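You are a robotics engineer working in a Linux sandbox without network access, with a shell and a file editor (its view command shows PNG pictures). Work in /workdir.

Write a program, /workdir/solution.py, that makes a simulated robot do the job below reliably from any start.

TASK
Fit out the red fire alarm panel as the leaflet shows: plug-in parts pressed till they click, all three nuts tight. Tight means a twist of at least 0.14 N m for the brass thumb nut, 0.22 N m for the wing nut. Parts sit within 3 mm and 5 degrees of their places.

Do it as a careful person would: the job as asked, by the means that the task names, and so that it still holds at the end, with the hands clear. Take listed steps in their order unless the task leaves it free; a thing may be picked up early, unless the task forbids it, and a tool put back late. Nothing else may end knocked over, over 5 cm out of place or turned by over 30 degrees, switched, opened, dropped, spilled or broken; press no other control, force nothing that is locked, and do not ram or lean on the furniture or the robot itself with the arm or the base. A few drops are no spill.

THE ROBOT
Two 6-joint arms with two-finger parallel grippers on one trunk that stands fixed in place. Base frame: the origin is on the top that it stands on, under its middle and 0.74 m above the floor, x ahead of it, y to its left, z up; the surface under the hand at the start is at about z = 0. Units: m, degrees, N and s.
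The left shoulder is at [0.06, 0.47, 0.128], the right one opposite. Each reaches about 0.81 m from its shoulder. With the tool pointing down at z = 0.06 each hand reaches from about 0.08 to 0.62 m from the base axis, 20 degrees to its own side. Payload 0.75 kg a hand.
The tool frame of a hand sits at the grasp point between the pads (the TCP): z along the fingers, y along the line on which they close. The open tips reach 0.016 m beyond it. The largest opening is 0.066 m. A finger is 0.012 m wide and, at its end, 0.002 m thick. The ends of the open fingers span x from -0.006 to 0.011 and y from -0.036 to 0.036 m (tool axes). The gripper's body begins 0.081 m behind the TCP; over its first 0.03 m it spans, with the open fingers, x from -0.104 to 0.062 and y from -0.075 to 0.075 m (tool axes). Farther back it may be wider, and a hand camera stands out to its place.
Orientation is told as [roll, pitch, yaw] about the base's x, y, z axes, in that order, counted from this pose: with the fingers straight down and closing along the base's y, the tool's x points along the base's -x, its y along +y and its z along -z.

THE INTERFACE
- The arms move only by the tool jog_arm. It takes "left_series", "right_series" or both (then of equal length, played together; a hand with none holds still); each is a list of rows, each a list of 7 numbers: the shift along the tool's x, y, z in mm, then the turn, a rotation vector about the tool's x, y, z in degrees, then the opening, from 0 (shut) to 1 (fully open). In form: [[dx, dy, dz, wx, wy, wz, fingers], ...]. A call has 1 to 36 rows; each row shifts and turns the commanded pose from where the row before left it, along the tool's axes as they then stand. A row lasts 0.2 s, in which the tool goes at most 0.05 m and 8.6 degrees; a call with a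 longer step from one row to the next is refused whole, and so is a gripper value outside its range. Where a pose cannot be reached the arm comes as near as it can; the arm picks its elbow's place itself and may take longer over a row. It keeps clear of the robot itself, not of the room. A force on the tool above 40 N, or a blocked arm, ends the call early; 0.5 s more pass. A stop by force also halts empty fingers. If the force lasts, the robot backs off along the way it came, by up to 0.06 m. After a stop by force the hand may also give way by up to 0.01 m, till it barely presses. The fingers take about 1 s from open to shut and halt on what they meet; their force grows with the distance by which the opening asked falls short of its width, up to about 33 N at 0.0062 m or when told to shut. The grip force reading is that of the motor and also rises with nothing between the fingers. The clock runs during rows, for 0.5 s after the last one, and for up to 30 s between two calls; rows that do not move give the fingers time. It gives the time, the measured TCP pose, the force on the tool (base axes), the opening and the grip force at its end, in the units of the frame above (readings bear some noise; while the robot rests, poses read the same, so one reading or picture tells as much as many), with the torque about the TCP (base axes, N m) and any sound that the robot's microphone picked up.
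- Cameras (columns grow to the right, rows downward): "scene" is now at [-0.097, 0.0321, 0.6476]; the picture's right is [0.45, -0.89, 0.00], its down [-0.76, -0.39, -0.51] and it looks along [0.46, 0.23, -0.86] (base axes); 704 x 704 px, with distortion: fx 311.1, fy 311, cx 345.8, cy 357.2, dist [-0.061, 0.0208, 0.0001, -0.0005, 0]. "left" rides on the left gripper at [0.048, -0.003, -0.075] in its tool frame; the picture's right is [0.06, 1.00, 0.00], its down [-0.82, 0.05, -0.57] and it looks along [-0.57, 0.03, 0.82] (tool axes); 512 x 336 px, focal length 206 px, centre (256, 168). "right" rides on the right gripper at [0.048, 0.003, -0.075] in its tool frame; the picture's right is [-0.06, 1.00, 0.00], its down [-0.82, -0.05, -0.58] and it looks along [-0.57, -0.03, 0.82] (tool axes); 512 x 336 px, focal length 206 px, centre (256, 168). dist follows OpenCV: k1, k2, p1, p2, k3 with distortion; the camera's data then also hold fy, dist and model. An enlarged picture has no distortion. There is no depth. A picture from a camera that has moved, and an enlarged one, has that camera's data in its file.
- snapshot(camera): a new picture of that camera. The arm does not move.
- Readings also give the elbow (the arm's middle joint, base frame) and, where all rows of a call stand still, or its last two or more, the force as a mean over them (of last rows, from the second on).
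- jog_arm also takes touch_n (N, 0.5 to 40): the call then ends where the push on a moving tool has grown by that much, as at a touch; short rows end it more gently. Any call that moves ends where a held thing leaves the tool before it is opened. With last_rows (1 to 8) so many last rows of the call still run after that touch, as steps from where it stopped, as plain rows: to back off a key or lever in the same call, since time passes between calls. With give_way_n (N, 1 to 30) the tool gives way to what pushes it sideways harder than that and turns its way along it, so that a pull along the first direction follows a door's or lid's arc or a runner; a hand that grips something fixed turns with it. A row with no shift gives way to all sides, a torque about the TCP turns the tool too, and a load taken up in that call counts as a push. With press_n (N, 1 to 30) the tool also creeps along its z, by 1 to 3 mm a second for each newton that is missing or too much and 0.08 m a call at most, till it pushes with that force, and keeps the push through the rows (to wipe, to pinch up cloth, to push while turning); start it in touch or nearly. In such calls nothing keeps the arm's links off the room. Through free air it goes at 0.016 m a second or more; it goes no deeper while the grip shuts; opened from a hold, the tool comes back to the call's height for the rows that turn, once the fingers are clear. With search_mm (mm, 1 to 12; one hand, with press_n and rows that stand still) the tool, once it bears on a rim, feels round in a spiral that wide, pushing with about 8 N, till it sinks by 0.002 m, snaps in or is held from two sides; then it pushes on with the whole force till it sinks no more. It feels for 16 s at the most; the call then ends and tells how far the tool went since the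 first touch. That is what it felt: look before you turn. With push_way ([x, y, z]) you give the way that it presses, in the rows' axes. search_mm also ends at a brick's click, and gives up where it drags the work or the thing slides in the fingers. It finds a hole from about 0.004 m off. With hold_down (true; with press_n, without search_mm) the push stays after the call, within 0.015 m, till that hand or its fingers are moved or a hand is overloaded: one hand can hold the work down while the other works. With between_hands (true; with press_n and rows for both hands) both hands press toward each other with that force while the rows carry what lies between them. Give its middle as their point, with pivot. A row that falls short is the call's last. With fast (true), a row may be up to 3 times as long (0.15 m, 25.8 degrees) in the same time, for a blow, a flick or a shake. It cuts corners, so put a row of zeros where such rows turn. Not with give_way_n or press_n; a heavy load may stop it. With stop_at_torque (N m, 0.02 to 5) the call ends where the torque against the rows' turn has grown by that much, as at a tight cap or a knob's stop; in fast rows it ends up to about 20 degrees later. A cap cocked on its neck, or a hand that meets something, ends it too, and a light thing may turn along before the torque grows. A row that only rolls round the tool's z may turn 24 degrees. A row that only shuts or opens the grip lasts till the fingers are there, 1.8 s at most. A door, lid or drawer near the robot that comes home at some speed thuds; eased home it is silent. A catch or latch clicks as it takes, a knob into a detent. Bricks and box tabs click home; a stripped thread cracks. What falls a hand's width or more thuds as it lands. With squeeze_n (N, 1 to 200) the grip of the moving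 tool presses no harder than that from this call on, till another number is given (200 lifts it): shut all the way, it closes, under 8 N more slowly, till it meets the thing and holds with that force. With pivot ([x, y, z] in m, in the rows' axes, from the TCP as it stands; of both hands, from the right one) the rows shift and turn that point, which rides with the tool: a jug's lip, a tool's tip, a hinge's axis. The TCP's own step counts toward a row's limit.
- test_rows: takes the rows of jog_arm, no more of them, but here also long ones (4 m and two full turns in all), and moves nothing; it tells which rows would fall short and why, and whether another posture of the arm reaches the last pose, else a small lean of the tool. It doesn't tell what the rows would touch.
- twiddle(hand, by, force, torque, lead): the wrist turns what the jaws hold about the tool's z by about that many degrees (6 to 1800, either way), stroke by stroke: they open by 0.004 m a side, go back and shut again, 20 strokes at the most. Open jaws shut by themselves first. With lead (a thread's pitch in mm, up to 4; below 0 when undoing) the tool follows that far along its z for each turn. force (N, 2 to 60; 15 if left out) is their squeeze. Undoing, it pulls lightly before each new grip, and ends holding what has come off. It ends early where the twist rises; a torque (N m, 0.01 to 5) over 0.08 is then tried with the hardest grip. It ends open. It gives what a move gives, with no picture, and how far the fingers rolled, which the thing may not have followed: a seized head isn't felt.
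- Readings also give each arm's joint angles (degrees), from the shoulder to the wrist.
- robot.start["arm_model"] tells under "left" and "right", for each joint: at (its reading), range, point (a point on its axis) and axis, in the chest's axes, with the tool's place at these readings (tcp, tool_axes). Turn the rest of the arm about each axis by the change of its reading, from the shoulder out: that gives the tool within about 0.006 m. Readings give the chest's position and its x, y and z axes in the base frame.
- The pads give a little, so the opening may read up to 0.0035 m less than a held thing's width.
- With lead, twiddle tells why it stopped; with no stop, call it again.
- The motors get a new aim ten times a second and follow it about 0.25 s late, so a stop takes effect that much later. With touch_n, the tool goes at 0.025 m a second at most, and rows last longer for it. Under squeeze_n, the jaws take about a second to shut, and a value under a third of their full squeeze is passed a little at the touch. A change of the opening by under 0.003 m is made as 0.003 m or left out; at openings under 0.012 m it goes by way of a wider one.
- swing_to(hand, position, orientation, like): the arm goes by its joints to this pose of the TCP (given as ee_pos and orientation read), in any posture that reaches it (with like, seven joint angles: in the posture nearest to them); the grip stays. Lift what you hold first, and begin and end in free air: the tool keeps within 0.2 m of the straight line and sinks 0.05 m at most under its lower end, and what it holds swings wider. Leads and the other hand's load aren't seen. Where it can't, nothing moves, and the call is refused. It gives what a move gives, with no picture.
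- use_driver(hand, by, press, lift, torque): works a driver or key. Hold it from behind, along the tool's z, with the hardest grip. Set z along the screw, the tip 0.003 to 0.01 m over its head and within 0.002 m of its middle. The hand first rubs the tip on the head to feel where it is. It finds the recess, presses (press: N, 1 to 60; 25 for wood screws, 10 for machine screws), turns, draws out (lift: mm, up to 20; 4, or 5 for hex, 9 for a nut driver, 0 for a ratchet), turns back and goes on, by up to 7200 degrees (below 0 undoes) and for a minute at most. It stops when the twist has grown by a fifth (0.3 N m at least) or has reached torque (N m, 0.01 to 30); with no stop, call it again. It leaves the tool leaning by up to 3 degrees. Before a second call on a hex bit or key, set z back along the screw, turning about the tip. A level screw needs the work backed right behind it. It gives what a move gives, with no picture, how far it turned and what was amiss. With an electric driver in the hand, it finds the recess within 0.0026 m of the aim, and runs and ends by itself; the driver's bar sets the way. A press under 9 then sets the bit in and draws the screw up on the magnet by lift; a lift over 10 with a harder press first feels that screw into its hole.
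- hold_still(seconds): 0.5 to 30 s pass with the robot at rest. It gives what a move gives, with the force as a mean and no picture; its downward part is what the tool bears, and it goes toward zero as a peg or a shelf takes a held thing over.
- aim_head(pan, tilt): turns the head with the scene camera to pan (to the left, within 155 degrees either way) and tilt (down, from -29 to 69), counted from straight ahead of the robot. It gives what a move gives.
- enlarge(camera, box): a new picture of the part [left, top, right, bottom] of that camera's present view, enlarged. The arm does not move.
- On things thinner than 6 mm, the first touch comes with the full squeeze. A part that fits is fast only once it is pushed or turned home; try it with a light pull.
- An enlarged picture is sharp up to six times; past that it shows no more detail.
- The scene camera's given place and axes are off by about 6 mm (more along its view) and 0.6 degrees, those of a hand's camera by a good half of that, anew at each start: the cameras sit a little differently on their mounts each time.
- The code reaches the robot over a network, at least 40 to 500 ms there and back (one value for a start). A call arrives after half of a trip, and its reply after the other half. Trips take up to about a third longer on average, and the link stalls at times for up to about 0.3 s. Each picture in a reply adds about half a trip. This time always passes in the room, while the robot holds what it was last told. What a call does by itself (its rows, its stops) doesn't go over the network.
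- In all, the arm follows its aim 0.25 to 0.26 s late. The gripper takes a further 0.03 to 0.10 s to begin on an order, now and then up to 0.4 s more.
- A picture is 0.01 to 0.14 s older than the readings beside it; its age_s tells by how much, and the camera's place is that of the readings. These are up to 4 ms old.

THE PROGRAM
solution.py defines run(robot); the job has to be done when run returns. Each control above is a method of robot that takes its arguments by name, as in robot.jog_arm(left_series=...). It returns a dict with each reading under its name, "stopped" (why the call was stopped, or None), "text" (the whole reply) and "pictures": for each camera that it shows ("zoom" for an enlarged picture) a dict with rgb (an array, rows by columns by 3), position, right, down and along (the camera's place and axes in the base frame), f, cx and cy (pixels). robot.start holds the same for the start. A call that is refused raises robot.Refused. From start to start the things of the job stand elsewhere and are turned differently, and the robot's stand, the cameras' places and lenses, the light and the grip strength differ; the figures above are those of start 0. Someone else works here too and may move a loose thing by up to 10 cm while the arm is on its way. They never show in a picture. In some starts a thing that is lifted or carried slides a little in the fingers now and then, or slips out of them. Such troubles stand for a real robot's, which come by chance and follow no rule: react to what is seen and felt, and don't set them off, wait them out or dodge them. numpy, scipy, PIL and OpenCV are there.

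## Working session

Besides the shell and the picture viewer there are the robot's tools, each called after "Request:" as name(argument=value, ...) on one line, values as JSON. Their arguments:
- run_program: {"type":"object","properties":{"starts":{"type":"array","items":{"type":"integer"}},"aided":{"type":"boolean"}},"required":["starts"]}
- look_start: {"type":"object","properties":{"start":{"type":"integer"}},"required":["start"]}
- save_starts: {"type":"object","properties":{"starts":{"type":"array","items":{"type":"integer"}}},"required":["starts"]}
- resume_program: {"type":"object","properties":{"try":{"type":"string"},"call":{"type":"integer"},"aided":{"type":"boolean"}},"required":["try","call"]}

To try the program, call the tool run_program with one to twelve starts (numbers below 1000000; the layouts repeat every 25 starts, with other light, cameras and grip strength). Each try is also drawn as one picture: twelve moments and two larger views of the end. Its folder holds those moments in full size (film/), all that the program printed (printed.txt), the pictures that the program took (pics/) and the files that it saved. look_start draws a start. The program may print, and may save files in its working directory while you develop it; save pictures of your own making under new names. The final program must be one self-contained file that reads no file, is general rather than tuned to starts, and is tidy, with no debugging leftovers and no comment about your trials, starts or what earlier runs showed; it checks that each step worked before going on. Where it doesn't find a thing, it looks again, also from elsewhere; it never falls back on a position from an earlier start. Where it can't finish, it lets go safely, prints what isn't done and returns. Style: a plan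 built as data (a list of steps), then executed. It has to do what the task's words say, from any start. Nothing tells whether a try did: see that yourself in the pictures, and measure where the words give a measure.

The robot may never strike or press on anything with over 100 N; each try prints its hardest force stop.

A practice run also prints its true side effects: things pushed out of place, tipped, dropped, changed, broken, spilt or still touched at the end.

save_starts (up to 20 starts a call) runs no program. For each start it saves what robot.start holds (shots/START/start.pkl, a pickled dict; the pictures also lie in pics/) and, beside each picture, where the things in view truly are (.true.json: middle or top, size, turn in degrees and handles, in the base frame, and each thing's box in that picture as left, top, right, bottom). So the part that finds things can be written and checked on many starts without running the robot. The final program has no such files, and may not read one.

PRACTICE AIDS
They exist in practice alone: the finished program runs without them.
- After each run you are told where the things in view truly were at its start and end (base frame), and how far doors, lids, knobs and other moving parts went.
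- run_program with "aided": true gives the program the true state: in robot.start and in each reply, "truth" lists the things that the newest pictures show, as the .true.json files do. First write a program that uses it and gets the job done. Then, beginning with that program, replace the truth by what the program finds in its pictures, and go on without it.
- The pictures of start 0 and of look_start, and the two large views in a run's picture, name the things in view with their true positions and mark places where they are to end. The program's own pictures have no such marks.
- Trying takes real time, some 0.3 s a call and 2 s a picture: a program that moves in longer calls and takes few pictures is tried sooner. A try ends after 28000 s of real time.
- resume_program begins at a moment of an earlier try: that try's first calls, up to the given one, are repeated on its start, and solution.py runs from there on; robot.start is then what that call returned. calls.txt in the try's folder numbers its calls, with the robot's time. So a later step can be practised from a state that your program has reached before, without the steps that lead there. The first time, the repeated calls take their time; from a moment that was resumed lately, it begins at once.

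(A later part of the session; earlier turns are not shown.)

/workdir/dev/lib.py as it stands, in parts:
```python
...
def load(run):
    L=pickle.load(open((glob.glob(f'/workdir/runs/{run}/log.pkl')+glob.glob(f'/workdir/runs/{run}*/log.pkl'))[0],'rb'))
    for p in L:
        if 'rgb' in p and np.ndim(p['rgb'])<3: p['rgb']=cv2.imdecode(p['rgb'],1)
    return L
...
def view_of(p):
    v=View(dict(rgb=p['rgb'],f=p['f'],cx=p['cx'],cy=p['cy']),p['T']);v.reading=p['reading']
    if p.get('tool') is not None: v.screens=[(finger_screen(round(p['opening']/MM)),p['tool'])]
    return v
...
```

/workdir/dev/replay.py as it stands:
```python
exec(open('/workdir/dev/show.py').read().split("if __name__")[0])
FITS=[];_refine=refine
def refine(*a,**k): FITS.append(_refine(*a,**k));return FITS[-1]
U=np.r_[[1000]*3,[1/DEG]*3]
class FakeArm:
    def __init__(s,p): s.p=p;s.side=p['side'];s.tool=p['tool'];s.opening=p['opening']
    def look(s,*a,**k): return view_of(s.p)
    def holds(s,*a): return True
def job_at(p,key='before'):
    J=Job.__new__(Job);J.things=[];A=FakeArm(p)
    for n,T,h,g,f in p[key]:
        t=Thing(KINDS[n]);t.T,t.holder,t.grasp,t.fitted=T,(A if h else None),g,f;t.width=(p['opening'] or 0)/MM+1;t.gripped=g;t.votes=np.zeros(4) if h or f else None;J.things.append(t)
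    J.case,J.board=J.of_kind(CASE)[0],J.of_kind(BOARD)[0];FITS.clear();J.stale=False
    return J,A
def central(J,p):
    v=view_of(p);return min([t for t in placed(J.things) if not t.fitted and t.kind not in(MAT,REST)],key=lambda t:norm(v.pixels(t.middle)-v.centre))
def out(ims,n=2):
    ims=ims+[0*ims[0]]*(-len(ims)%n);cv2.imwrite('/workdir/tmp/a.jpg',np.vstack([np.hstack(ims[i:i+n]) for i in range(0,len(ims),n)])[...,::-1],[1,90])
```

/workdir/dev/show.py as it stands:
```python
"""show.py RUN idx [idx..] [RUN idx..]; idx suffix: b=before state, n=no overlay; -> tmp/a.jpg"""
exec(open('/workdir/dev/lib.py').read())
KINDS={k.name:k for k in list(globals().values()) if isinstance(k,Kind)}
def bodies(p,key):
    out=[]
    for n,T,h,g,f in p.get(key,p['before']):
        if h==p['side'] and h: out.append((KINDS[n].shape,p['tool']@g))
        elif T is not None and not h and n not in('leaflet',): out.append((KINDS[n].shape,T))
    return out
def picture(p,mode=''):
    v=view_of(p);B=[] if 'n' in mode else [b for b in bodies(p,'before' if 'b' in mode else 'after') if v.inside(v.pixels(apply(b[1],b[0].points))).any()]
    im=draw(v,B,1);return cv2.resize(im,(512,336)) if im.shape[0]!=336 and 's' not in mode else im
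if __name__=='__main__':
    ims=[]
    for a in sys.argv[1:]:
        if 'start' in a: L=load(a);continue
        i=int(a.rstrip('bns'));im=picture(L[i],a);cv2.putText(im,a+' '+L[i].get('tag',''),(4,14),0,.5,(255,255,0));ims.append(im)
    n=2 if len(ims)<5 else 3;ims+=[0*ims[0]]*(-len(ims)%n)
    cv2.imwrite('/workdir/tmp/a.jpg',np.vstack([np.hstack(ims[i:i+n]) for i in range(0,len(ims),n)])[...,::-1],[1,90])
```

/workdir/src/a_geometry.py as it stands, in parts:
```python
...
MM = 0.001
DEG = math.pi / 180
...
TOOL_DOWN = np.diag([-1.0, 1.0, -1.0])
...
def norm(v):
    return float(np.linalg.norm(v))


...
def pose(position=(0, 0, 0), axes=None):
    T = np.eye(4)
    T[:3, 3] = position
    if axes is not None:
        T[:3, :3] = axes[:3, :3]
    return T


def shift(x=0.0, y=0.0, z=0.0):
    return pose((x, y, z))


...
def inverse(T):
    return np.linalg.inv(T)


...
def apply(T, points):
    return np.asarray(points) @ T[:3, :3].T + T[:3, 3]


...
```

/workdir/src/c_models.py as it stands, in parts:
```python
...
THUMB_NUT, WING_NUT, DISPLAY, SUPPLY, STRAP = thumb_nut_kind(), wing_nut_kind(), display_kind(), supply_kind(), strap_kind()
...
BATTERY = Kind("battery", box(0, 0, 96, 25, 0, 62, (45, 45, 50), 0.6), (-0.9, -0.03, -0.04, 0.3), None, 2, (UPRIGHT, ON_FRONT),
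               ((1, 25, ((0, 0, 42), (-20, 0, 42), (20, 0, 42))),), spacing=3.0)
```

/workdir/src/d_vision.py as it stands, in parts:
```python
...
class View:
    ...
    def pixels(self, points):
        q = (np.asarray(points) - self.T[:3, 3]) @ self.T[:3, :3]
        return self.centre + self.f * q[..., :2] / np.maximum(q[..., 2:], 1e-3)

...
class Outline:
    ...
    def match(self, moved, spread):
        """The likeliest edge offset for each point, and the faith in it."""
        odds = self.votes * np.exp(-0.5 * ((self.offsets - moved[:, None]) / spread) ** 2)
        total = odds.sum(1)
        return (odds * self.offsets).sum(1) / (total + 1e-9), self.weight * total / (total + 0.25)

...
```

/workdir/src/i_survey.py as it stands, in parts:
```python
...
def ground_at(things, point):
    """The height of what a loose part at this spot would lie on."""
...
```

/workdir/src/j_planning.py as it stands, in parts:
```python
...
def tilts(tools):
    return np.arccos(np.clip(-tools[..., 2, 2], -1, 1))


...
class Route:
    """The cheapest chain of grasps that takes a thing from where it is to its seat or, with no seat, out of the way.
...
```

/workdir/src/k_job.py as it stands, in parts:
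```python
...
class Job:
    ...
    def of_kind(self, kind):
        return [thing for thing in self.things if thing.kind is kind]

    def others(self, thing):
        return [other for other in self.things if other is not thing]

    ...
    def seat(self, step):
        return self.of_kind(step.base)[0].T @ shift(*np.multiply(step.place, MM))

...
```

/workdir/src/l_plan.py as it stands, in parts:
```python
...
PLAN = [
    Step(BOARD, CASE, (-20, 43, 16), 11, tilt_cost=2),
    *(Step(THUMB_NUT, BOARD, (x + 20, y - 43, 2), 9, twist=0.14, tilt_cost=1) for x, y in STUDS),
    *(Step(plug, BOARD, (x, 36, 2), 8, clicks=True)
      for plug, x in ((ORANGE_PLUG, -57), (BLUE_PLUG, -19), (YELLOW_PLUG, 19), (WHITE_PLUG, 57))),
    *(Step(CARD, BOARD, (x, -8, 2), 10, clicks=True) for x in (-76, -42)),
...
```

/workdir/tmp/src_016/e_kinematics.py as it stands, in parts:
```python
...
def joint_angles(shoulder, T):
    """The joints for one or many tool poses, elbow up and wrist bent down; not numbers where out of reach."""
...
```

```bash
cd /workdir && for a in "0 78" "11 90" "8 77" "5 89" "9 70"; do set -- $a; echo == $1; awk -v n="sight #$2 " 'index($0,n){f=1} f{print} f&&/grip 0/{exit}' runs/018_start$1/trace.txt | cut -c1-150 | tail -8; done; python3 dev/show.py 018_start11 90 018_start8 77 018_start5 89 018_start9 70 84 018_start5 97
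```

```text
== 0
   447s l n=1 d=[-0.8  0.2 -6.9] err=[-0.1  0.8  0.1 -0.2 -0.2 -0.2] F=[ 1.3 -3.5  4.9]   
   448s l n=1 d=[ 0.6 -0.4 -6.8] err=[ 0.4  0.7  0.3 -0.1  0.1 -0.1] F=[-0.3  1.4  3.9]   
   449s l n=1 d=[ 0.4 -0.2 -7.1] err=[ 0.7  0.8 -0.   0.1  0.1  0. ] F=[-2.9  6.3  3.6]   
   451s l n=1 d=[ 0.2 -0.7 -0.7] err=[ 0.8  0.2  0.2 -0.3 -0.2 -0. ] F=[-5.4 11.9  3.8]   
   452s l n=1 d=[ 0.2 -0.3 -0.4] err=[ 0.2 -0.3  2.1 -0.1  0.2  0.3] F=[ 5.1 -3.6 11.3] push=2  
   454s l n=1 d=[ 0.4 -0.1  0.1] err=[ 0.4 -0.1  0.1  0.   0.4  0.3] F=[ 1.2 -3.2  0.6]   
   !! stopped in row 2 (left hand): the held thing left the tool; the commanded pose is now the measured one [] [162.9 -46.9  26.3] [-64.1  41.5  75. 
   grip 0 -> 0.0 25.8 moved [ 2.  -1.6  7.5 -0.8 -1.   0.2] stopped in row 2 (left hand): the held thing left the tool; the commanded pose is now the 
== 11
   360s l n=1 d=[-0.3  0.2 -0.4] err=[ 1.   0.  -0.4 -0.  -0.1  0. ] F=[-3.   8.2  3. ]   
   361s l n=1 d=[-0.9  0.3 -5.9] err=[ 0.1  0.1  1.1 -0.2 -0.  -0.2] F=[ 1.7 -3.1  5.4]   
   362s l n=1 d=[ 0.7  0.1 -5.5] err=[ 1.   0.2  1.5 -0.   0.1  0.2] F=[ 1.1 -3.3  3.7]   
   362s l n=1 d=[-0.2  0.2 -4.1] err=[ 0.7  0.4 -0.2 -0.1 -0.3  0.1] F=[ 2.9 -4.4  4.3]   
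   364s l n=1 d=[ 0.5  0.5 -1.2] err=[ 0.5  0.5  1.3 -0.2  0.1 -0.1] F=[ 3.2 -0.9 10.2] push=2  
   365s l n=1 d=[ 0.1 -0.1 -0. ] err=[ 0.1 -0.1  2.5  0.  -0.   0. ] F=[ 2.4  1.5 11.3] push=2  
   366s l n=1 d=[-0.4  0.3  0.1] err=[-0.4  0.3  0.1 -0.1  0.  -0.1] F=[-0.6 -0.5 -2.4]   
   grip 0 -> 0.0 25.5 moved [ 0.5 -0.3  1.5 -0.  -0.1  0.1] 
== 8
   293s l n=1 d=[ 0.4 -0.2 -0.3] err=[-1.4 -0.4  0.7  0.   0.1 -0.2] F=[-6.6  7.4  5.2]   
   294s l n=1 d=[ 1.4 -0.6  0.9] err=[ 0.  -1.   1.7 -0.5 -0.3  0.3] F=[-0.8  1.4  3.2]   
   294s l n=1 d=[ 0.2  0.2 -0.2] err=[ 0.2 -0.8  1.5 -0.5 -0.3  0.3] F=[-0.6  0.6  3.4]   
   295s l n=1 d=[-0.2  0.3 -0.3] err=[ 0.  -0.5  1.2 -0.5 -0.3  0.2] F=[ 1.7 -5.3  2.1]   
   296s l n=1 d=[ 0.2  0.  -0.2] err=[ 0.2 -0.5  1.  -0.4 -0.2  0.3] F=[-1.   0.2  4.7]   
   297s l n=1 d=[-0.4 -0.3 -0.3] err=[-0.4 -0.3  2.2  0.2 -0.4 -0.8] F=[  1.8 -10.9  13.6] push=2  
   298s l n=1 d=[-0.3 -0.   0.4] err=[-0.3 -0.   0.4  0.  -0.2 -0.1] F=[  7.9 -13.1  -1.7]   
   grip 0 -> 2.0 24.4 moved [-1.5 -1.3  2.7 -0.3 -0.  -0. ] 
== 5
   373s r n=1 d=[ 0.6 -0.1 -0.5] err=[-0.5  0.9  0.7  0.1 -0.1  0. ] F=[-1.8  4.1  4.1]   
   374s r n=1 d=[ 0.5 -1.2 -4.8] err=[ 0.  -0.1  2.2  0.   0.  -0.3] F=[-2.1  3.6  5.9]   
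   375s r n=1 d=[ 0.3 -0.3 -5.4] err=[ 0.3 -0.3  1.6  0.   0.1 -0.2] F=[-1.2  2.5  5.6]   
   376s r n=1 d=[-0.6 -0.3 -6.6] err=[-0.3 -0.5  0.4  0.   0.  -0.2] F=[-1.1  2.7  5.7]   
   376s r n=1 d=[ 0.4 -0.4 -0.5] err=[ 0.  -1.   0.6 -0.1  0.1 -0.2] F=[-2.4  4.1  4.5]   
   378s r n=1 d=[ 0.2 -0.6 -2. ] err=[ 0.2 -0.6  0.5  0.4 -0.  -0.2] F=[-3.7  1.6  9.7] push=2  
   379s r n=1 d=[ 0.6 -0.   0.2] err=[ 0.6 -0.   0.2  0.  -0.1 -0. ] F=[-1.5  3.5 -2.4]   
   grip 0 -> 33.7 32.6 moved [-0.1  0.  -0.2  0.1  0.1  0.1] 
== 9
  sight #70 [0.69, 0.62] [-0.3  0.1  0.3  0.3  0.1  0.3] at [222.7 -92.7  14.5] low 7.0
   300s l n=1 d=[-0.3  1.  -7.9] err=[-0.5  0.1 -0.9  0.  -0.   0.2] F=[-0.2  1.2  3.7]   
   301s l n=1 d=[ 0.4  0.5 -7.2] err=[-0.1  0.6 -0.2  0.  -0.1  0.1] F=[ 0.  -4.9  4.6]   
   302s l n=1 d=[ 0.2 -0.5 -6. ] err=[ 0.1  0.1 -0.6  0.  -0.1  0.1] F=[ 0.4 -5.2  5.5]   
   303s l n=1 d=[-0.3  0.1 -2.1] err=[-0.3  0.1  0.4 -0.  -0.   0. ] F=[-1.4 -4.   9.4] push=2  
   304s l n=1 d=[-0.   0.   0.1] err=[-0.   0.   0.1  0.   0.  -0. ] F=[ 0.9  3.4 -1.7]   
   grip 0 -> 0.0 22.5 moved [-1.3 -0.3  0.5  0.   0.  -0.1] 
```

View /workdir/tmp/a.jpg

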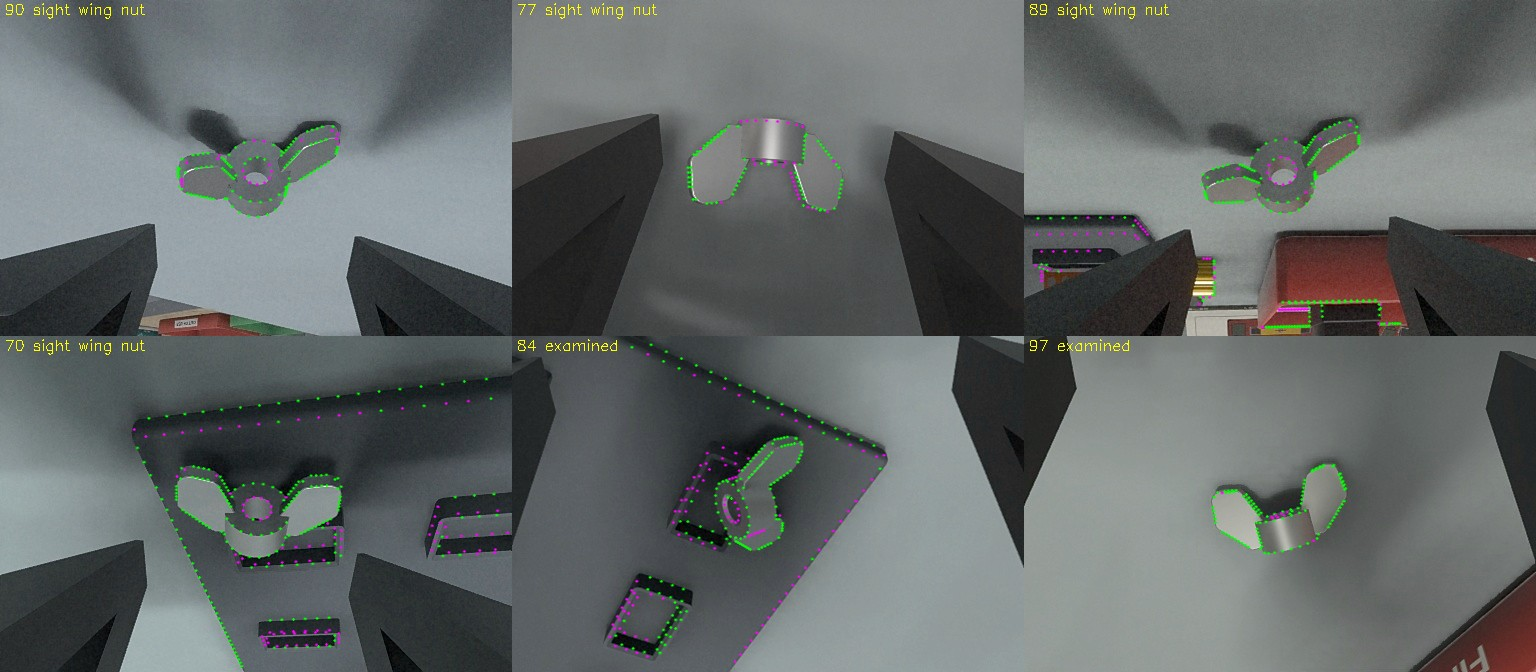

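```bash
cd /workdir && cat >> dev/replay.py <<'EOF'
class PlanArm:
    def __init__(s,side,y): s.side=side;s.shoulder=shift(.06,y,.128);s.joints=joint_angles(s.shoulder,pose((.24,y*1.06,.3),TOOL_DOWN))
def plan_job(run,i):
    p=load(run)[i];J,_=job_at(p,'after' if 'after' in p else 'before');J.arms=[PlanArm('left',.47),PlanArm('right',-.47)];J.shunned=[]
    for t in J.things:
        t.examined=True
        if t.holder: t.holder=J.arms[t.holder.side=='right']
    return J
def desc(r): return f"{r.thing.kind.name} {r.arm.side[0]} {'askew ' if r.askew else ''}w={r.width} tilt={tilts(r.thing.T@inverse(r.grasp))/DEG:.0f} c={r.cost:.1f} "+('seat' if r.station is None else f'station zz={r.station[2,2]:.1f}')
EOF
cat > tmp/t10.py <<'EOF'
exec(open('/workdir/dev/replay.py').read())
for run,i in(('018_start9',84),('018_start5',97),('018_start0',104)):
    J=plan_job(run,i);t=J.of_kind(WING_NUT)[0];print(run,t.T[2].round(3),ground_at(J.others(t),t.middle))
    for askew in(0,1):
        r=Route(J.arms,J.things,t,J.seat(PLAN[19]),0,(),askew);print(' ',askew,len(r.tools),np.isfinite(r.first_costs).sum(1),np.isfinite(r.seat_costs).sum(1),len(r.stations),np.isfinite(r.station_costs).any(0).sum(1),r.cost)
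EOF
python3 tmp/t10.py; cat src/h_clearance.py; sed -n 1,75p src/i_survey.py
```

```text
018_start9 [ 0.07   0.814 -0.576  0.022] 0.005910373332644065
  0 122 [ 7 37] [19  0] 120 [52 52] inf
  1 817 [144 451] [19  0] 120 [702 702] inf
018_start5 [ 0.032  0.865 -0.501  0.01 ] 0.0
  0 122 [26 21] [15 15] 120 [57 57] inf
  1 709 [300 209] [15 15] 120 [604 604] inf
018_start0 [-0.014  0.864 -0.503  0.012] 0.0
  0 122 [ 0 42] [19  0] 120 [57 57] inf
  1 744 [ 44 561] [19  0] 120 [632 632] inf
# ---------------------------------------------------------------------------
# Clearance. A block is a row of numbers: middle, half size, and a 3 x 3 matrix of axes.
# ---------------------------------------------------------------------------

FAR_ENOUGH = 12 * MM
PAD_MIDDLE, TIP = 4.3 * MM, 16 * MM


def blocks(T, boxes):
    """Boxes carried by one or many poses."""
    T = T[..., None, :, :]
    middles = (T[..., :3, :3] @ boxes[..., :3, None])[..., 0] + T[..., :3, 3]
    return np.concatenate([middles, np.broadcast_to(boxes[..., 3:], middles.shape),
                           np.broadcast_to(T[..., :3, :3].reshape(*T.shape[:-2], 9), (*middles.shape[:-1], 9))], -1)


@functools.lru_cache(maxsize=None)
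def hand_boxes(narrow, wide):
    """The room that the hand needs while its fingers move between two openings, given in millimetres."""
    rows = [(-40, 40, -80, 80, -78, -115), (28, 70, -18, 18, -64, -104), (-120, -36, -28, 28, -100, -169),
            (-45, 45, -50, 50, -112, -245)]
    for side in (-1, 1):
        for near, far in itertools.pairwise((0, 3, 8, 15, 25, 37, 50)):
            rows.append((-0.6 - 0.346 * far, 9.6 + 0.198 * far, side * (narrow / 2 + 0.095 * near),
                         side * (wide / 2 + 1.9 + 0.44 * far), 16 - near, 16 - far))
        rows.append((-26, 33, side * (narrow / 2 + 4), side * (wide / 2 + 32), -34, -81))
    return spans(rows)


def extents(group):
    return (np.abs(group[..., 6:].reshape(*group.shape[:-1], 3, 3)) @ group[..., 3:6, None])[..., 0]


def gaps(a, b):
    """The distance between the blocks of each pair, or somewhat less; below nothing where they overlap."""
    axes = a[:, 6:].reshape(-1, 3, 3).transpose(0, 2, 1)
    R, t = axes @ b[:, 6:].reshape(-1, 3, 3), axes @ (b[:, :3] - a[:, :3])[..., None]
    size, ha, hb = np.abs(R), a[:, 3:6, None], b[:, None, 3:6]
    i, j = [1, 2, 0], [2, 0, 1]
    of_a = np.abs(t) - ha - (size * hb).sum(2, keepdims=True)
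    of_b = np.abs((t * R).sum(1, keepdims=True)) - hb - (size * ha).sum(1, keepdims=True)
    of_both = (np.abs(t[:, j] * R[:, i] - t[:, i] * R[:, j]) - ha[:, i] * size[:, j] - ha[:, j] * size[:, i]
               - hb[..., i] * size[..., j] - hb[..., j] * size[..., i])
    of_both = np.where(size < 0.999, of_both / np.sqrt(np.maximum(1 - R ** 2, 1e-3)), -1.0)
    return np.maximum.reduce([g.max((1, 2)) for g in (of_a, of_b, of_both)])


def clearance(moving, fixed):
    """For each set of moving blocks, the least distance from the fixed ones, counted up to FAR_ENOUGH."""
    least = np.full(len(moving), FAR_ENOUGH)
    reach, size = extents(moving) + FAR_ENOUGH, extents(fixed)
    low, high = moving[..., :3] - reach, moving[..., :3] + reach
    for block, below, above in zip(fixed, fixed[:, :3] - size, fixed[:, :3] + size):
        if len(moving) and (low.min((0, 1)) < above).all() and (high.max((0, 1)) > below).all():
            which, piece = np.nonzero(((low < above) & (high > below)).all(2))
            np.minimum.at(least, which, gaps(moving[which, piece], np.broadcast_to(block, (len(which), len(block)))))
    return least


def corners_of(group):
    signs = np.array(list(itertools.product((-1, 1), repeat=3)))
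    return group[:, None, :3] + (signs * group[:, None, 3:6]) @ group[:, 6:].reshape(-1, 3, 3).transpose(0, 2, 1)


# ---------------------------------------------------------------------------
# Finding things: pictures are laid onto a map of the bench, on which colour and edges tell where to look closer.
# ---------------------------------------------------------------------------

SUPPORTS, FACING_ROBOT = (MAT, REST, CASE, BOARD), (LEAFLET, NEIGHBOUR)
WORKPLACE_HALF_WIDTH = 0.57
ROBOT_BLOCKS = blocks(np.eye(4), spans([span(5, 0, 100, 100, 0, 15), span(-20, 0, 100, 66, 0, 250)]
                                       + [span(60, y, *size) for y in (-470, 470)
                                          for size in ((204, 130, 0, 12), (130, 204, 0, 12), (124, 124, 0, 100))]))


class Thing:
    """One thing on the bench. T is its pose, or None while that is not known.

    While a hand holds it, grasp is its pose in the tool's frame, and gripped that pose as it was planned."""

    def __init__(self, kind):
        self.kind, self.T = kind, None
        self.votes, self.examined, self.fitted, self.secured = None, False, False, False
        self.holder, self.grasp, self.gripped, self.width, self.askew = None, None, None, 0, False
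        self.last_seen, self.misses, self.failures = None, [], 0

    def doubt(self):
        """It was not seen where it should be: it is looked at once more if it had been examined, else sought."""
        if not self.examined:
            self.misses.append(self.middle)
            self.last_seen, self.T = self.T, None
        self.examined = False

    @property
    def shape(self):
        """A block's marks count once it is known which way up it is."""
        return self.kind.shape if self.kind.marked and self.votes is None else self.kind.close

    @property
    def middle(self):
        return apply(self.T, self.kind.middle)

    @property
    def body(self):
        return self.shape, self.T

    @property
    def blocks(self):
        return blocks(self.T, self.kind.hull)


def placed(things):
    return [thing for thing in things if thing.T is not None and not thing.holder]


def bodies_near(things, point, reach=0.07):
    return [t.body for t in placed(things) if norm(t.middle - point) < reach + norm(t.kind.size) / 2]


def ground_at(things, point):
    """The height of what a loose part at this spot would lie on."""
    levels = [0.0]
    for thing in placed(things):
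        if thing.kind in SUPPORTS and (np.abs(apply(inverse(thing.T), point)[:2]) < thing.kind.hull[0, 3:5]).all():
            levels.append(thing.T[2, 3] + 2 * thing.kind.hull[0, 5])
    return max(levels)


class Survey:
    CELL, LEVEL, CORNER, CELLS = 1.5 * MM, 0.01, np.array([-0.02, -0.64]), (489, 999)
    GOOD, FAIR, SURE = 0.33, 0.42, 0.52

    def __init__(self, views, things):
        self.views, self.things = views, things
        self.points = self.point(np.moveaxis(np.indices(self.CELLS, np.float32), 0, -1))
        self.source, margin = np.full(self.CELLS, -1, np.int8), np.zeros(self.CELLS, np.float32)
        tones = np.zeros((*self.CELLS, 3), np.float32)
        for i, view in enumerate(views):
            pixels = view.pixels(self.points)
```

```bash
cd /workdir && awk '/STEP 17/{f=1} /STEP 18/{exit} f' runs/018_start10/trace.txt | cut -c1-170 | head -60; grep -l "held thing left" runs/01[4-8]*/trace.txt
```

```text
STEP 17 battery 0.0187s
 route battery l seat  cost 2.0 w=25 cpu 24
 * examine
   191s l n=10 d=[-86.6 198.5  26.6] err=[-0.3  0.7  1.  -0.1 -0.1 -0.3] F=[  7.2 -10.7  -1.2]   
   192s swing moved [ 0.4 -0.4 -0.2] bias was [-0.1 -0.2  0.1  0.1  0.1 -0.3] 
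  sight #50 [0.78, 0.78, 0.78, 0.77] [-1.2 -3.7  0.8 -0.3  0.3 -0.1] at [156.  284.3  31. ] low 0.0
 route battery l seat  cost 1.9 w=25 cpu 24
 * pick
   194s l n=4 d=[-20.1   5.3 -35.1] err=[ 1.8  0.2  0.3 -0.3 -0.1  0.2] F=[ 1.6 -1.3  6.1]   
   195s swing moved [-1.  -0.4 -0. ] bias was [-0.2  0.   0.  -0.   0.1 -0.1] 
  sight #51 [0.72, 0.72, 0.72, 0.7] [ 0.2  0.1  0.1 -0.  -0.   0.1] at [156.2 284.4  31.1] low 0.1
   197s l n=3 d=[ 0.4 -1.  -8.5] err=[ 0.9 -1.3  0.9 -0.3 -0.2  0. ] F=[-0.4 -1.2  6.3]   
  sight #52 [0.72, 0.7] [0.  0.1 0.1 0.  0.  0. ] at [156.2 284.4  31.2] low 0.2
   199s l n=1 d=[-0.3  0.6 -3.3] err=[ 0.6 -0.8  0.4 -0.2 -0.3 -0. ] F=[ 0.1 -1.6  6. ]   
   200s l n=1 d=[-0.8  0.8 -6.4] err=[-0.1 -0.   0.5  0.  -0.1  0.2] F=[ 1.9 -1.2  5.7]   
   200s l n=1 d=[-0.1  0.  -6.9] err=[-0.2  0.   0.1  0.  -0.1  0.1] F=[ 1.1 -1.4  5.9]   
   201s l n=1 d=[ 0.1 -0.1 -6.5] err=[-0.1 -0.1  0.5  0.1 -0.1  0.1] F=[ 1.1 -1.7  6.4]   
   202s l n=1 d=[-0.7  1.3 -6.5] err=[-0.7  1.3  0.5  0.1 -0.1  0. ] F=[ 0.6 -2.   5.9]   
   203s l n=1 d=[-0.1 -0.3 -2. ] err=[-0.8  1.   0.1  0.4  0.4 -0. ] F=[-3.2  3.4  4.7]   
   grip 0 -> 24.6 31.1 moved [ 0.2 -0.1 -0.4 -0.1 -0.1  0. ] 
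   207s l n=5 d=[ 0.4  1.4 37.4] err=[ 0.4  1.4 -2.6  0.4  0.4  0. ] F=[ -0.3   0.4 -12.9]   
  held #53 [0.82] [ 0.2 -0.  -0.1 -0.   0.1 -0.1] o=24.6
 route battery l seat  cost 0.8 w=25 cpu 25
 * insert
   !! stopped in row 8 (left hand): the held thing left the tool; the commanded pose is now the measured one [] [207.  173.4 109.2] [-58.5   5.6 107.7  -9.1  77.  -58.8]
   210s l n=23 d=[  44.1 -105.5   20.6] err=[-68.1 199.3 -44.6  18.  -10.  -88.4] F=[ 1.4 -3.2  1.8]  stopped in row 8 (left hand): the held thing left the tool; the comm
TROUBLE the left arm was stopped: stopped in row 8 (left hand): the held thing left the tool; the commanded pose is now the measured one #53 [0.82]
 * recover
   grip 0 -> 0.0 24.3 moved [-0.1  0.  -0.   0.   0.   0. ] 
 * note_fall
   grip 32 -> 32.1 0.0 moved [ 0.   0.  -0.1  0.  -0.   0. ] 
   214s swing moved [ 0.1 -0.   0. ] bias was [ 0.   0.1  0.2 -0.   0.1  0. ] 
   215s l n=1 d=[ 0.1 -0.   0.2] err=[ 0.1 -0.   0.2 -0.   0.  -0. ] F=[-0.9  2.1 -3. ]   
   217s l n=5 d=[-0.   0.1 28.1] err=[-0.   0.1 -1.9  0.2  0.1 -0.3] F=[-0.8 -0.3 -8.9]   
 route battery l seat  cost 1.0 w=25 cpu 25
 * examine
   219s l n=4 d=[-67.4 -17.3 -34.8] err=[ 0.2 -0.5  0.7 -0.  -0.  -0.4] F=[  4.4 -13.7  -0.3]   
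   220s swing moved [ 0.  -0.4 -0.2] bias was [-0.  -0.   0.1 -0.  -0.1 -0.3] 
TROUBLE the battery is not where it was #55 [0.12, 0.16, 0.15, 0.14]
 * recover
   222s l n=1 d=[0.  0.2 0. ] err=[ 0.   0.2  0.  -0.   0.   0.1] F=[ 0.4 -2.  -1. ]   
   224s l n=5 d=[-0.6  1.6 29.6] err=[-0.6  1.6 -0.4  0.3  0.1 -0.1] F=[ 0.5 -1.5 -8.4]   
 * survey
   228s l n=13 d=[100.6 342.9 168.7] err=[-0.4  0.6  0.6 -0.   0.1 -0. ] F=[ 2.  -0.7 -7.3]   
   228s swing moved [-0.1 -0.1  0.2] bias was [-0.1 -0.   0.1  0.  -0.1 -0.1] 
 survey #65 missing ['board rest']
 route battery l seat  cost inf w=25 cpu 34
 * examine
   249s r n=10 d=[ 127.2  229.8 -214.6] err=[-2.2  0.1  0.4 -0.1 -0.1 -0.1] F=[2.3 1.1 5.1]   
   250s swing moved [0.3 0.1 0.6] bias was [-0.1  0.2 -0.2  0.   0.  -0.2] 
  sight #67 [0.28, 0.48, 0.32, 0.27, 0.29, 0.26, 0.29, 0.1, 0.1, 0.47] [ -2.2 -15.7  -0.1   0.1  -0.   -0.1] at [ 424.3 -268.1   18. ] low 5.5
TROUBLE no way to handle the battery #67 [0.29, 0.1, 0.1, 0.47]
 * recover
   253s r n=1 d=[-0.  -0.4  0.5] err=[-0.  -0.4  0.5 -0.   0.   0. ] F=[-5.9 -3.5 -3.5]   
   255s r n=5 d=[ 0.4 -0.  31.3] err=[ 0.4 -0.   1.3 -0.1  0.1 -0.1] F=[-1.4 -0.6 -7.1]   
 * survey
   258s r n=10 d=[-126.5 -228.8  184. ] err=[ 0.3  0.8  0.3 -0.1 -0.1  0.2] F=[ 1.6  0.8 -5.7]   
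   259s swing moved [-0.1 -1.   0.1] bias was [-0.2  0.   0.   0.1  0.  -0.1] 
 survey #77 missing ['board rest']
 route battery l seat  cost inf w=25 cpu 44
runs/015_start4/trace.txt
runs/015_start5/trace.txt
runs/015_start7/trace.txt
runs/016_start4/trace.txt
runs/017_start4/trace.txt
runs/018_start0/trace.txt
runs/018_start10/trace.txt
runs/018_start2/trace.txt
runs/018_start5/trace.txt
```

```bash
cd /workdir && sed -n 75,244p src/i_survey.py
```

```text
            pixels = view.pixels(self.points)
            inside = np.minimum(pixels, np.array([view.width, view.height]) - 1 - pixels).min(2)
            better = (inside > margin) & (view.depth(self.points) > 0.03) & ~view.screened(pixels)
            tones[better], margin[better], self.source[better] = view.sample(view.tones, pixels)[better], inside[better], i
        self.seen = cv2.erode((self.source >= 0).astype(np.uint8), np.ones((5, 5))) > 0
        self.edges = edge_maps(tones, 0.012 + views[0].grain)
        bare = self.seen & ~self.covered(placed(things)) & (np.abs(self.points[..., 0] - 0.3) < 0.25)
        self.bench = np.median(tones[bare if bare.any() else self.seen], axis=0)
        self.tints = self.tint(tones)

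    def point(self, cells):
        flat = self.CORNER.astype(np.float32) + np.float32(self.CELL) * cells
        return np.concatenate([flat, np.full_like(flat[..., :1], self.LEVEL)], -1)

    def tint(self, tones):
        return (tones - self.bench) @ np.array([[1 / 3, 1, 0], [1 / 3, -1, 1], [1 / 3, 0, -1]], np.float32)

    def paint(self, outlines, filled):
        """The cells onto which the cameras see these sets of points."""
        result = np.zeros(self.CELLS, bool)
        for i, view in enumerate(self.views):
            mask, eye = np.zeros(self.CELLS, np.uint8), view.T[:3, 3]
            for points in outlines:
                flat = eye + (points - eye) * ((eye[2] - self.LEVEL) / np.maximum(eye[2] - points[:, 2:], 0.05))
                cells = np.rint((flat[:, :2] - self.CORNER) / self.CELL).astype(np.int32)
                if filled:
                    cv2.fillConvexPoly(mask, cv2.convexHull(cells[:, ::-1]), 1)
                else:
                    mask[tuple(cells[((cells >= 0) & (cells < self.CELLS)).all(1)].T)] = 1
            result |= (self.source == i) & (mask if filled else cv2.dilate(mask, np.ones((4, 4)))).astype(bool)
        return result

    def covered(self, things):
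        return self.paint(corners_of(np.vstack([ROBOT_BLOCKS, *(thing.blocks for thing in things)])), True)

    def enclosure(self, free):
        """How far each cell is ringed, at the distance of a small part's outline, by edges."""
        sides = []
        for k, edges in enumerate(self.edges):
            way = np.array([math.cos(k * math.pi / 8), math.sin(k * math.pi / 8)])

            def stroke(start, end):
                ends = (tuple(int(round(v)) for v in 11 + at) for at in (start, end))
                return cv2.line(np.zeros((23, 23), np.uint8), *ends, 1)

            along = stroke(3 * way[::-1] * (1, -1), 3 * way[::-1] * (-1, 1))[8:15, 8:15].astype(np.float32)
            edges = cv2.filter2D(edges * free, -1, along / along.sum())
            sides.append([cv2.dilate(edges, stroke(4 * sign * way, 10.5 * sign * way), borderValue=0) for sign in (-1, 1)])
        rings = [(sum(four) - np.maximum.reduce(four)) / 3 for four in (sides[k] + sides[k + 4] for k in range(4))]
        return cv2.GaussianBlur(np.maximum.reduce(rings), (0, 0), 2)

    def oddness(self, free):
        """How much each cell differs from the bench, or from the flat thing, that lies beneath it."""
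        zones, result = np.zeros(self.CELLS, np.int8), np.zeros(self.CELLS, np.float32)
        for i, thing in enumerate((t for t in placed(self.things) if t.kind in SUPPORTS), 1):
            zones[self.paint(corners_of(thing.blocks[:1]), True)] = i
        for i in np.unique(zones[free]):
            plain = zone = free & (zones == i)
            for limit in (0.3, 0.12, 0.12):
                share = cv2.blur(plain.astype(np.float32), (45, 45))[..., None] + 1e-4
                change = np.linalg.norm(self.tints - cv2.blur(self.tints * plain[..., None], (45, 45)) / share, axis=2)
                plain = zone & (change < limit)
            result[zone] = (change ** 4 / (change ** 4 + 0.11 ** 4))[zone]
        return result

    @staticmethod
    def likeness(kind, tints):
        leeway = np.array([kind.tint[3], *[0.06 + 0.17 * norm(kind.tint[1:3])] * 2], np.float32)
        return np.exp(-0.5 * (((tints - kind.tint[:3].astype(np.float32)) / leeway) ** 2).sum(-1))

    def cue(self, kind, free):
        """For each cell, how likely a thing of this kind is there, and for a flat one how it would be turned."""
        alike, texture = self.likeness(kind, self.tints), np.maximum.reduce(self.edges)
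        if kind.size.max() < CARD.size.max():
            unlined = ~self.paint([apply(t.T, t.kind.shape.points) for t in placed(self.things) if t.kind in SUPPORTS], False)
            odd = np.abs(cv2.GaussianBlur(alike * self.oddness(free & unlined), (0, 0), 6))
            return np.sqrt(odd) * (self.enclosure(free & unlined) + 0.01) * free, None
        if kind in (SUPPLY, DISPLAY, BATTERY, CARD):
            marks = np.sqrt(alike) * texture if kind in (SUPPLY, DISPLAY) else alike
            return cv2.GaussianBlur(marks * free, (0, 0), kind.size.max() / 5 / self.CELL) * free, None
        marks = np.where(free, texture if kind is LEAFLET else np.sqrt(alike), 0.3 * (kind is REST))
        coarse = cv2.resize(marks, None, fx=1 / 3, fy=1 / 3, interpolation=cv2.INTER_AREA)
        half = kind.size[:2] * (1, 2.8 if kind is LEAFLET else 1) / 2
        reach = int(norm(half + 0.02) / self.CELL / 3)
        grid = np.moveaxis(np.indices((2 * reach + 1,) * 2) - reach, 0, -1) * 3 * self.CELL
        yaws, matches = (np.arange(-98, -81, 4) if kind in FACING_ROBOT else np.arange(0, 180, 4)) * DEG, []
        for yaw in yaws:
            beyond = (np.abs(grid @ turn(z=yaw)[:2, :2]) - half).max(2)
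            template = (beyond < 0) - 1.0 * ((beyond > 0) & (beyond < 0.02))
            matches.append(cv2.filter2D(coarse, -1, template.astype(np.float32), borderType=cv2.BORDER_CONSTANT))
        return tuple(cv2.resize(m, self.CELLS[::-1], interpolation=cv2.INTER_NEAREST)
                     for m in (np.max(matches, 0), yaws[np.argmax(matches, 0)]))

    def best_views(self, point):
        return sorted(self.views, key=lambda v: -np.min([p := v.pixels(point), (v.width, v.height) - p]))

    def settle(self, kind, T, others):
        """Fits a thing from a rough pose; its score counts edges and colour."""
        radius = norm(kind.size) / 2
        views = self.best_views(apply(T, kind.middle))[:1 if radius < 0.1 else 2]
        tips = 4 * DEG if kind is BOARD or radius < 0.045 else 0.4 * DEG
        stiffness = doubt((0.01, 0.01, 6 * MM if kind is BOARD else 1.5 * MM), (tips, tips, 0.2))
        fit = refine(views, kind.shape, T, stiffness, others, (4, 2.2, 1.3) if radius < 0.06 else (9, 5, 2.5, 1.3))
        spots = apply(fit.T, kind.middle + kind.size * np.random.default_rng(0).uniform(-0.45, 0.45, (150, 3)))
        pixels = views[0].pixels(spots)
        pixels = pixels[views[0].inside(pixels)]
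        pixels = pixels[views[0].cast(pixels, [(kind.shape, fit.T), *others])[1] == 0]
        alike = self.likeness(kind, self.tint(views[0].sample(views[0].tones, pixels))) if len(pixels) > 20 else [0]
        fit.score *= min(1.0, float(np.percentile(alike, 75)) / 0.5) ** 0.5
        return fit

    def locate(self, kind, spot, view, rests, yaw=None):
        """The best fit of a thing near a spot of the map, lying in any of these ways."""
        others = [] if kind is CASE else bodies_near(self.things, spot)
        radius, poses = norm(kind.size) / 2, []
        for rest in rests:
            ground = 8 * MM if kind is BOARD else 0 if yaw is not None else ground_at(self.things, spot)
            height = apply(kind.resting(rest, 0, 0, ground), kind.middle)[2]
            x, y, _ = view.on_level(view.pixels(spot), min(height, 0.015) if kind in SUPPORTS else height)
            whole = 360 / max(kind.turns if abs(rest[2, 2]) > 0.9 else 1, 2 if kind.marked or kind in FACING_ROBOT else 1)
            if yaw is None:
                yaws = np.arange(0, whole, 15 if radius < 0.03 else 10) * DEG
            else:
                yaws = yaw + np.add.outer(np.arange(0, whole, 180), (-3, 0, 3)).ravel() * DEG
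            poses += [kind.resting(turn(z=a) @ rest, x, y, ground) for a in yaws]
        reach = min(12 * MM + 0.3 * radius, 0.03)
        starts = search(view, kind.shape, poses, reach, others, max(0.9 * MM, radius / 40), keep=4 if yaw is None else 2)
        starts = [T for score, T in starts if score > 0.8 * starts[0][0]]
        if kind is BOARD:
            starts = [T @ turn(y=a * DEG) for T in starts[:1] for a in (0, 7, -7)] + starts[1:]
        return max((self.settle(kind, T, others) for T in starts), key=lambda f: f.score, default=Fit(None))

    def confirm(self, thing):
        """Checks that a thing is still about where it was; forgets its place if it is not."""
        kind, view, T, thing.T = thing.kind, self.best_views(thing.middle)[0], thing.T, None
        others = [] if kind in SUPPORTS else bodies_near(self.things, T[:3, 3])
        starts = search(view, kind.shape, [T], 5 * MM + 0.06 * kind.size.max(), others, 1.2 * MM, keep=1)
        fit = self.settle(kind, starts[0][1], others) if starts else Fit(None)
        thing.T, thing.last_seen = fit.T if fit.score > self.GOOD else None, T

    def spots(self, kind, anywhere):
        """Where to look for a thing of this kind, the likeliest first: (point, view, yaw)."""
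        beneath = () if kind in SUPPORTS else SUPPORTS if anywhere else (MAT, REST)
        free = self.seen & ~self.covered([t for t in placed(self.things) if t.kind not in beneath])
        for centre in [t for t in placed(self.things) if t.kind in (CASE, LEAFLET) and kind is not NEIGHBOUR][-1:]:
            free &= np.abs(self.points[..., 1] - centre.T[1, 3]) < WORKPLACE_HALF_WIDTH
        cue, yaws = self.cue(kind, free)
        apart = int(np.clip(0.3 * kind.size.max(), 0.012, 0.035) / self.CELL)
        if yaws is None:
            cue = cue * (cue == cv2.dilate(cue, np.ones((apart, apart))))
        while cue.max() > 0:
            cell = np.unravel_index(cue.argmax(), cue.shape)
            cv2.circle(cue, (int(cell[1]), int(cell[0])), apart, 0, -1)
            yield self.points[cell].astype(float), self.views[self.source[cell]], None if yaws is None else yaws[cell]

    def find(self, thing, least_score, anywhere=False):
        """Looks for a thing where and how it mostly lies, or else in every way."""
        kind, best = thing.kind, Fit(None, least_score)
        enough = self.FAIR if kind in (*SUPPORTS, NEIGHBOUR) else self.SURE
        rests = kind.rests if anywhere or kind in (THUMB_NUT, WING_NUT) else kind.rests[:1]
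        for spot, view, yaw in itertools.islice(self.spots(kind, anywhere), 9 if anywhere else 5):
            fit = self.locate(kind, spot, view, rests, yaw)
            if fit.score > best.score:
                middle = apply(fit.T, kind.middle)
                fit.score -= 0.08 * sum(norm(p - middle) < 0.014 for p in thing.misses)
                taken = any(norm(t.middle - middle) < 0.012 for t in placed(self.things) if t.kind not in SUPPORTS)
                best = fit if fit.score > best.score and not taken else best
            if best.T is not None and best.score > enough:
                break
        thing.T, thing.votes, thing.examined = best.T, None, False
```

```bash
cd /workdir && python3 dev/show.py 018_start10 54 55n 57n 58n 59n 60n; ls runs/018_start10 runs/018_start10/film
```

```text
runs/018_start10:
calls.txt
film
film.png
joints.pkl
log.pkl
pics
printed.txt
solution.py
trace.txt

runs/018_start10/film:
00_0s.png
01_47s.png
02_122s.png
03_201s.png
04_297s.png
05_390s.png
06_461s.png
07_494s.png
08_537s.png
09_606s.png
10_709s.png
11_781s.png
```

View /workdir/tmp/a.jpg

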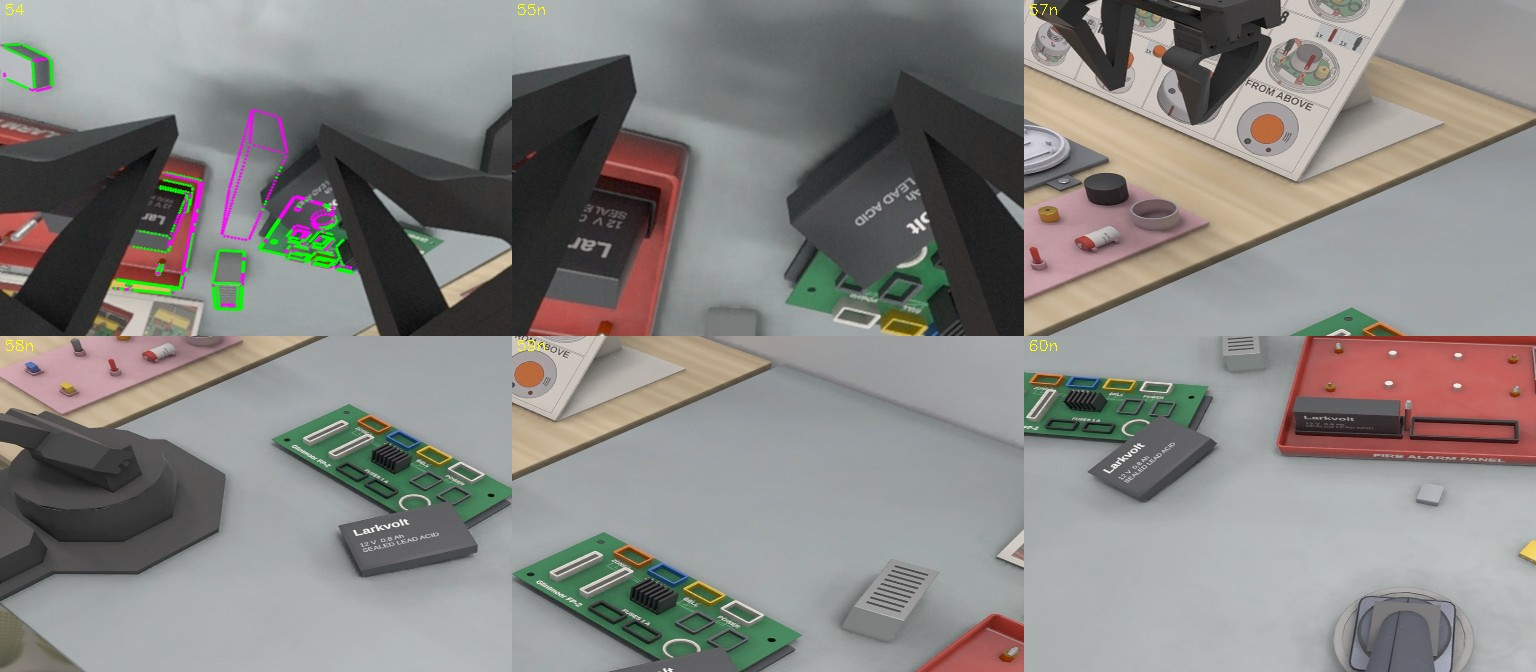

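```bash
cd /workdir && for f in $(grep -l "held thing left" runs/01[4-8]*/trace.txt); do awk -v f=$f '/^STEP/{s=$2" "$3} /^ \* /{a=$2} /!! .*held thing left/{print f, s, a, substr($0,index($0,"row"),8), substr($0,index($0,"[]")+3,24)}' $f; done; for r in 015 016 017 018; do echo $r $(ls -d runs/${r}_* | wc -l) picks $(cat runs/${r}_*/trace.txt | grep -c "grip 0 ->") $(cat runs/${r}_*/trace.txt | grep -c " \* insert\| \* set_down"); done; grep -h "  held #" runs/01[78]*/trace.txt | python3 -c "
import sys,re,numpy as np
for l in sys.stdin:
    m=re.match(r'  held (#\d+) (\[.*?\]) \[(.*)\]',l);d=np.array(m[3].split(),float)
    if np.linalg.norm(d[:3])>2.5 or abs(d[4])>5: print(l[:110].rstrip())
"
```

```text
runs/016_start4/trace.txt 14 display recover row 4 (r [ 289.  -120.5  165.6] [
runs/017_start4/trace.txt 19 wing insert row 22 ( [322.5 -48.1  75.8] [ 58
runs/018_start0/trace.txt 19 wing pick row 2 (l [162.9 -46.9  26.3] [-64
runs/018_start10/trace.txt 17 battery insert row 8 (l [207.  173.4 109.2] [-58
runs/018_start2/trace.txt 19 wing set_down row 1 (l [159.6  32.9  19.2] [-77
runs/018_start2/trace.txt 19 wing tighten row 9 (l [279.  218.5  99.9] [-48
runs/018_start5/trace.txt 19 wing pick row 6 (r [ 148.7 -165.2   58.2] [
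015 4 picks 86 37
016 10 picks 82 88
017 12 picks 141 114
018 12 picks 183 69
  held #70 [0.52, 0.43, 0.38, 0.27, 0.41, 0.34] [ 0.2 -0.6  2.5  1.  -0.8  0.7] o=5.2
  held #106 [0.53, 0.55, 0.31, 0.43, 0.43, 0.42] [-2.8 -0.1  0.8 -0.  -5.9  0.1] o=18.8
  held #95 [0.74] [ 0.4  0.1 -0.1 -0.4 -5.3 -0.2] o=19.8
  held #44 [0.7] [-1.5 -0.3  6.3  0.6  0.4 -0. ] o=19.2
  held #59 [0.52, 0.38, 0.27, 0.3, 0.3, 0.42] [-1.5  0.3  3.1 -0.1 -1.   0.5] o=5.2
  held #60 [0.42, 0.36, 0.42, 0.31, 0.27, 0.27] [-5.6 -0.3  3.7  0.1 -5.7 -0.5] o=5.2
  held #76 [0.62] [-2.1  0.1  1.6  0.1 -2.   0.3] o=42.8
  held #104 [0.77] [-1.5 -0.   2.6 -0.2 -1.5 -0.1] o=22.9
  held #143 [0.29, 0.49, 0.23, 0.48, 0.21, 0.48] [ 3.9  0.1 -3.1 -0.3  0.6  0.7] o=11.9
  held #113 [0.63] [-1.2  0.1 -2.9 -0.1 -0.2  0.6] o=34.7
  held #57 [0.44, 0.61, 0.36, 0.32, 0.49, 0.34] [-13.    0.1  -1.1   0.  -28.9   0.2] o=18.9
  held #58 [0.48, 0.58, 0.35, 0.37, 0.41, 0.36] [12.3  0.1  1.7 -0.2 28.2 -0.5] o=18.9
  held #86 [0.83] [ 1.  -0.  -0.8  0.3  6.  -0.2] o=32.8
  held #107 [0.78] [ 2.   0.2 -2.7 -0.3  5.4  0.3] o=32.4
  held #54 [0.15, 0.71, 0.7, 0.71, 0.71, 0.69] [ 1.8 -0.1  6.7  0.4  1.2 -0.1] o=17.2
  held #93 [0.73] [ 0.  -0.2  2.7  0.3 -0.2 -0. ] o=42.8
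  held #100 [0.52, 0.36, 0.32, 0.41, 0.38, 0.45] [-0.9  0.   2.5 -0.4  0.5  0.7] o=42.8
  held #45 [0.84] [-0.   0.   5.8 -0.1 -0.8 -0.1] o=24.5
  held #136 [0.7] [ 0.5  0.2 -0.3  2.1  5.3 -2.4] o=34.7
  held #63 [0.54, 0.43, 0.43, 0.43, 0.45, 0.39] [-1.5  1.   3.   1.1  0.3  1.1] o=42.8
```

```bash
cd /workdir && cat > tmp/t11.py <<'EOF'
exec(open('/workdir/dev/replay.py').read())
ims=[]
for k in (0,2,3,5,6,8,9,11):
    L=load(f'018_start{k}')
    for i,p in enumerate(L):
        if p.get('tag')=='examined':
            J,A=job_at(p,'after');t=central(J,p)
            if t.kind is BATTERY and len(ims)<8:
                v=view_of(p);s=np.sign((v.T[:3,3]-t.middle)@t.T[:3,1])
                X,Z=np.meshgrid(np.arange(-48,48,.33)*-s,np.arange(62,0,-.33))
                P=apply(t.T,np.stack([X,0*X+s*12.5,Z],-1)*MM);px=v.pixels(P).astype(np.float32)
                ims.append(cv2.remap(v.rgb,px[...,0],px[...,1],1))
out(ims,4)
EOF
python3 tmp/t11.py; sed -n 1,109p src/a_geometry.py | grep -n "^def \|\"\"\""
```

```text
24:def unit(v):
29:def norm(v):
33:def rotation(vector):
37:def rotation_vector(matrix):
41:def pose(position=(0, 0, 0), axes=None):
49:def shift(x=0.0, y=0.0, z=0.0):
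53:def turn(x=0.0, y=0.0, z=0.0):
57:def inverse(T):
61:def raised(tools, rise):
62:    """Poses of the tool, moved up by so much within the plane of its pads."""
68:def apply(T, points):
72:def nudged(T, step, about=None):
73:    """T shifted by step[:3] and turned by step[3:] about a point, all in base axes."""
79:def difference(A, B):
80:    """The step that takes pose B to pose A."""
84:def heading(T):
88:def lean(T):
89:    """The angle between a pose's z and the vertical."""
93:def upright(T, z=None):
94:    """A pose with the same place and heading that does not lean."""
98:def levelled(T):
99:    """A pose turned the least that makes one of its axes upright."""
105:def lever(arm):
106:    """Turns a step about one point into the step that it gives to another, so far away."""
```

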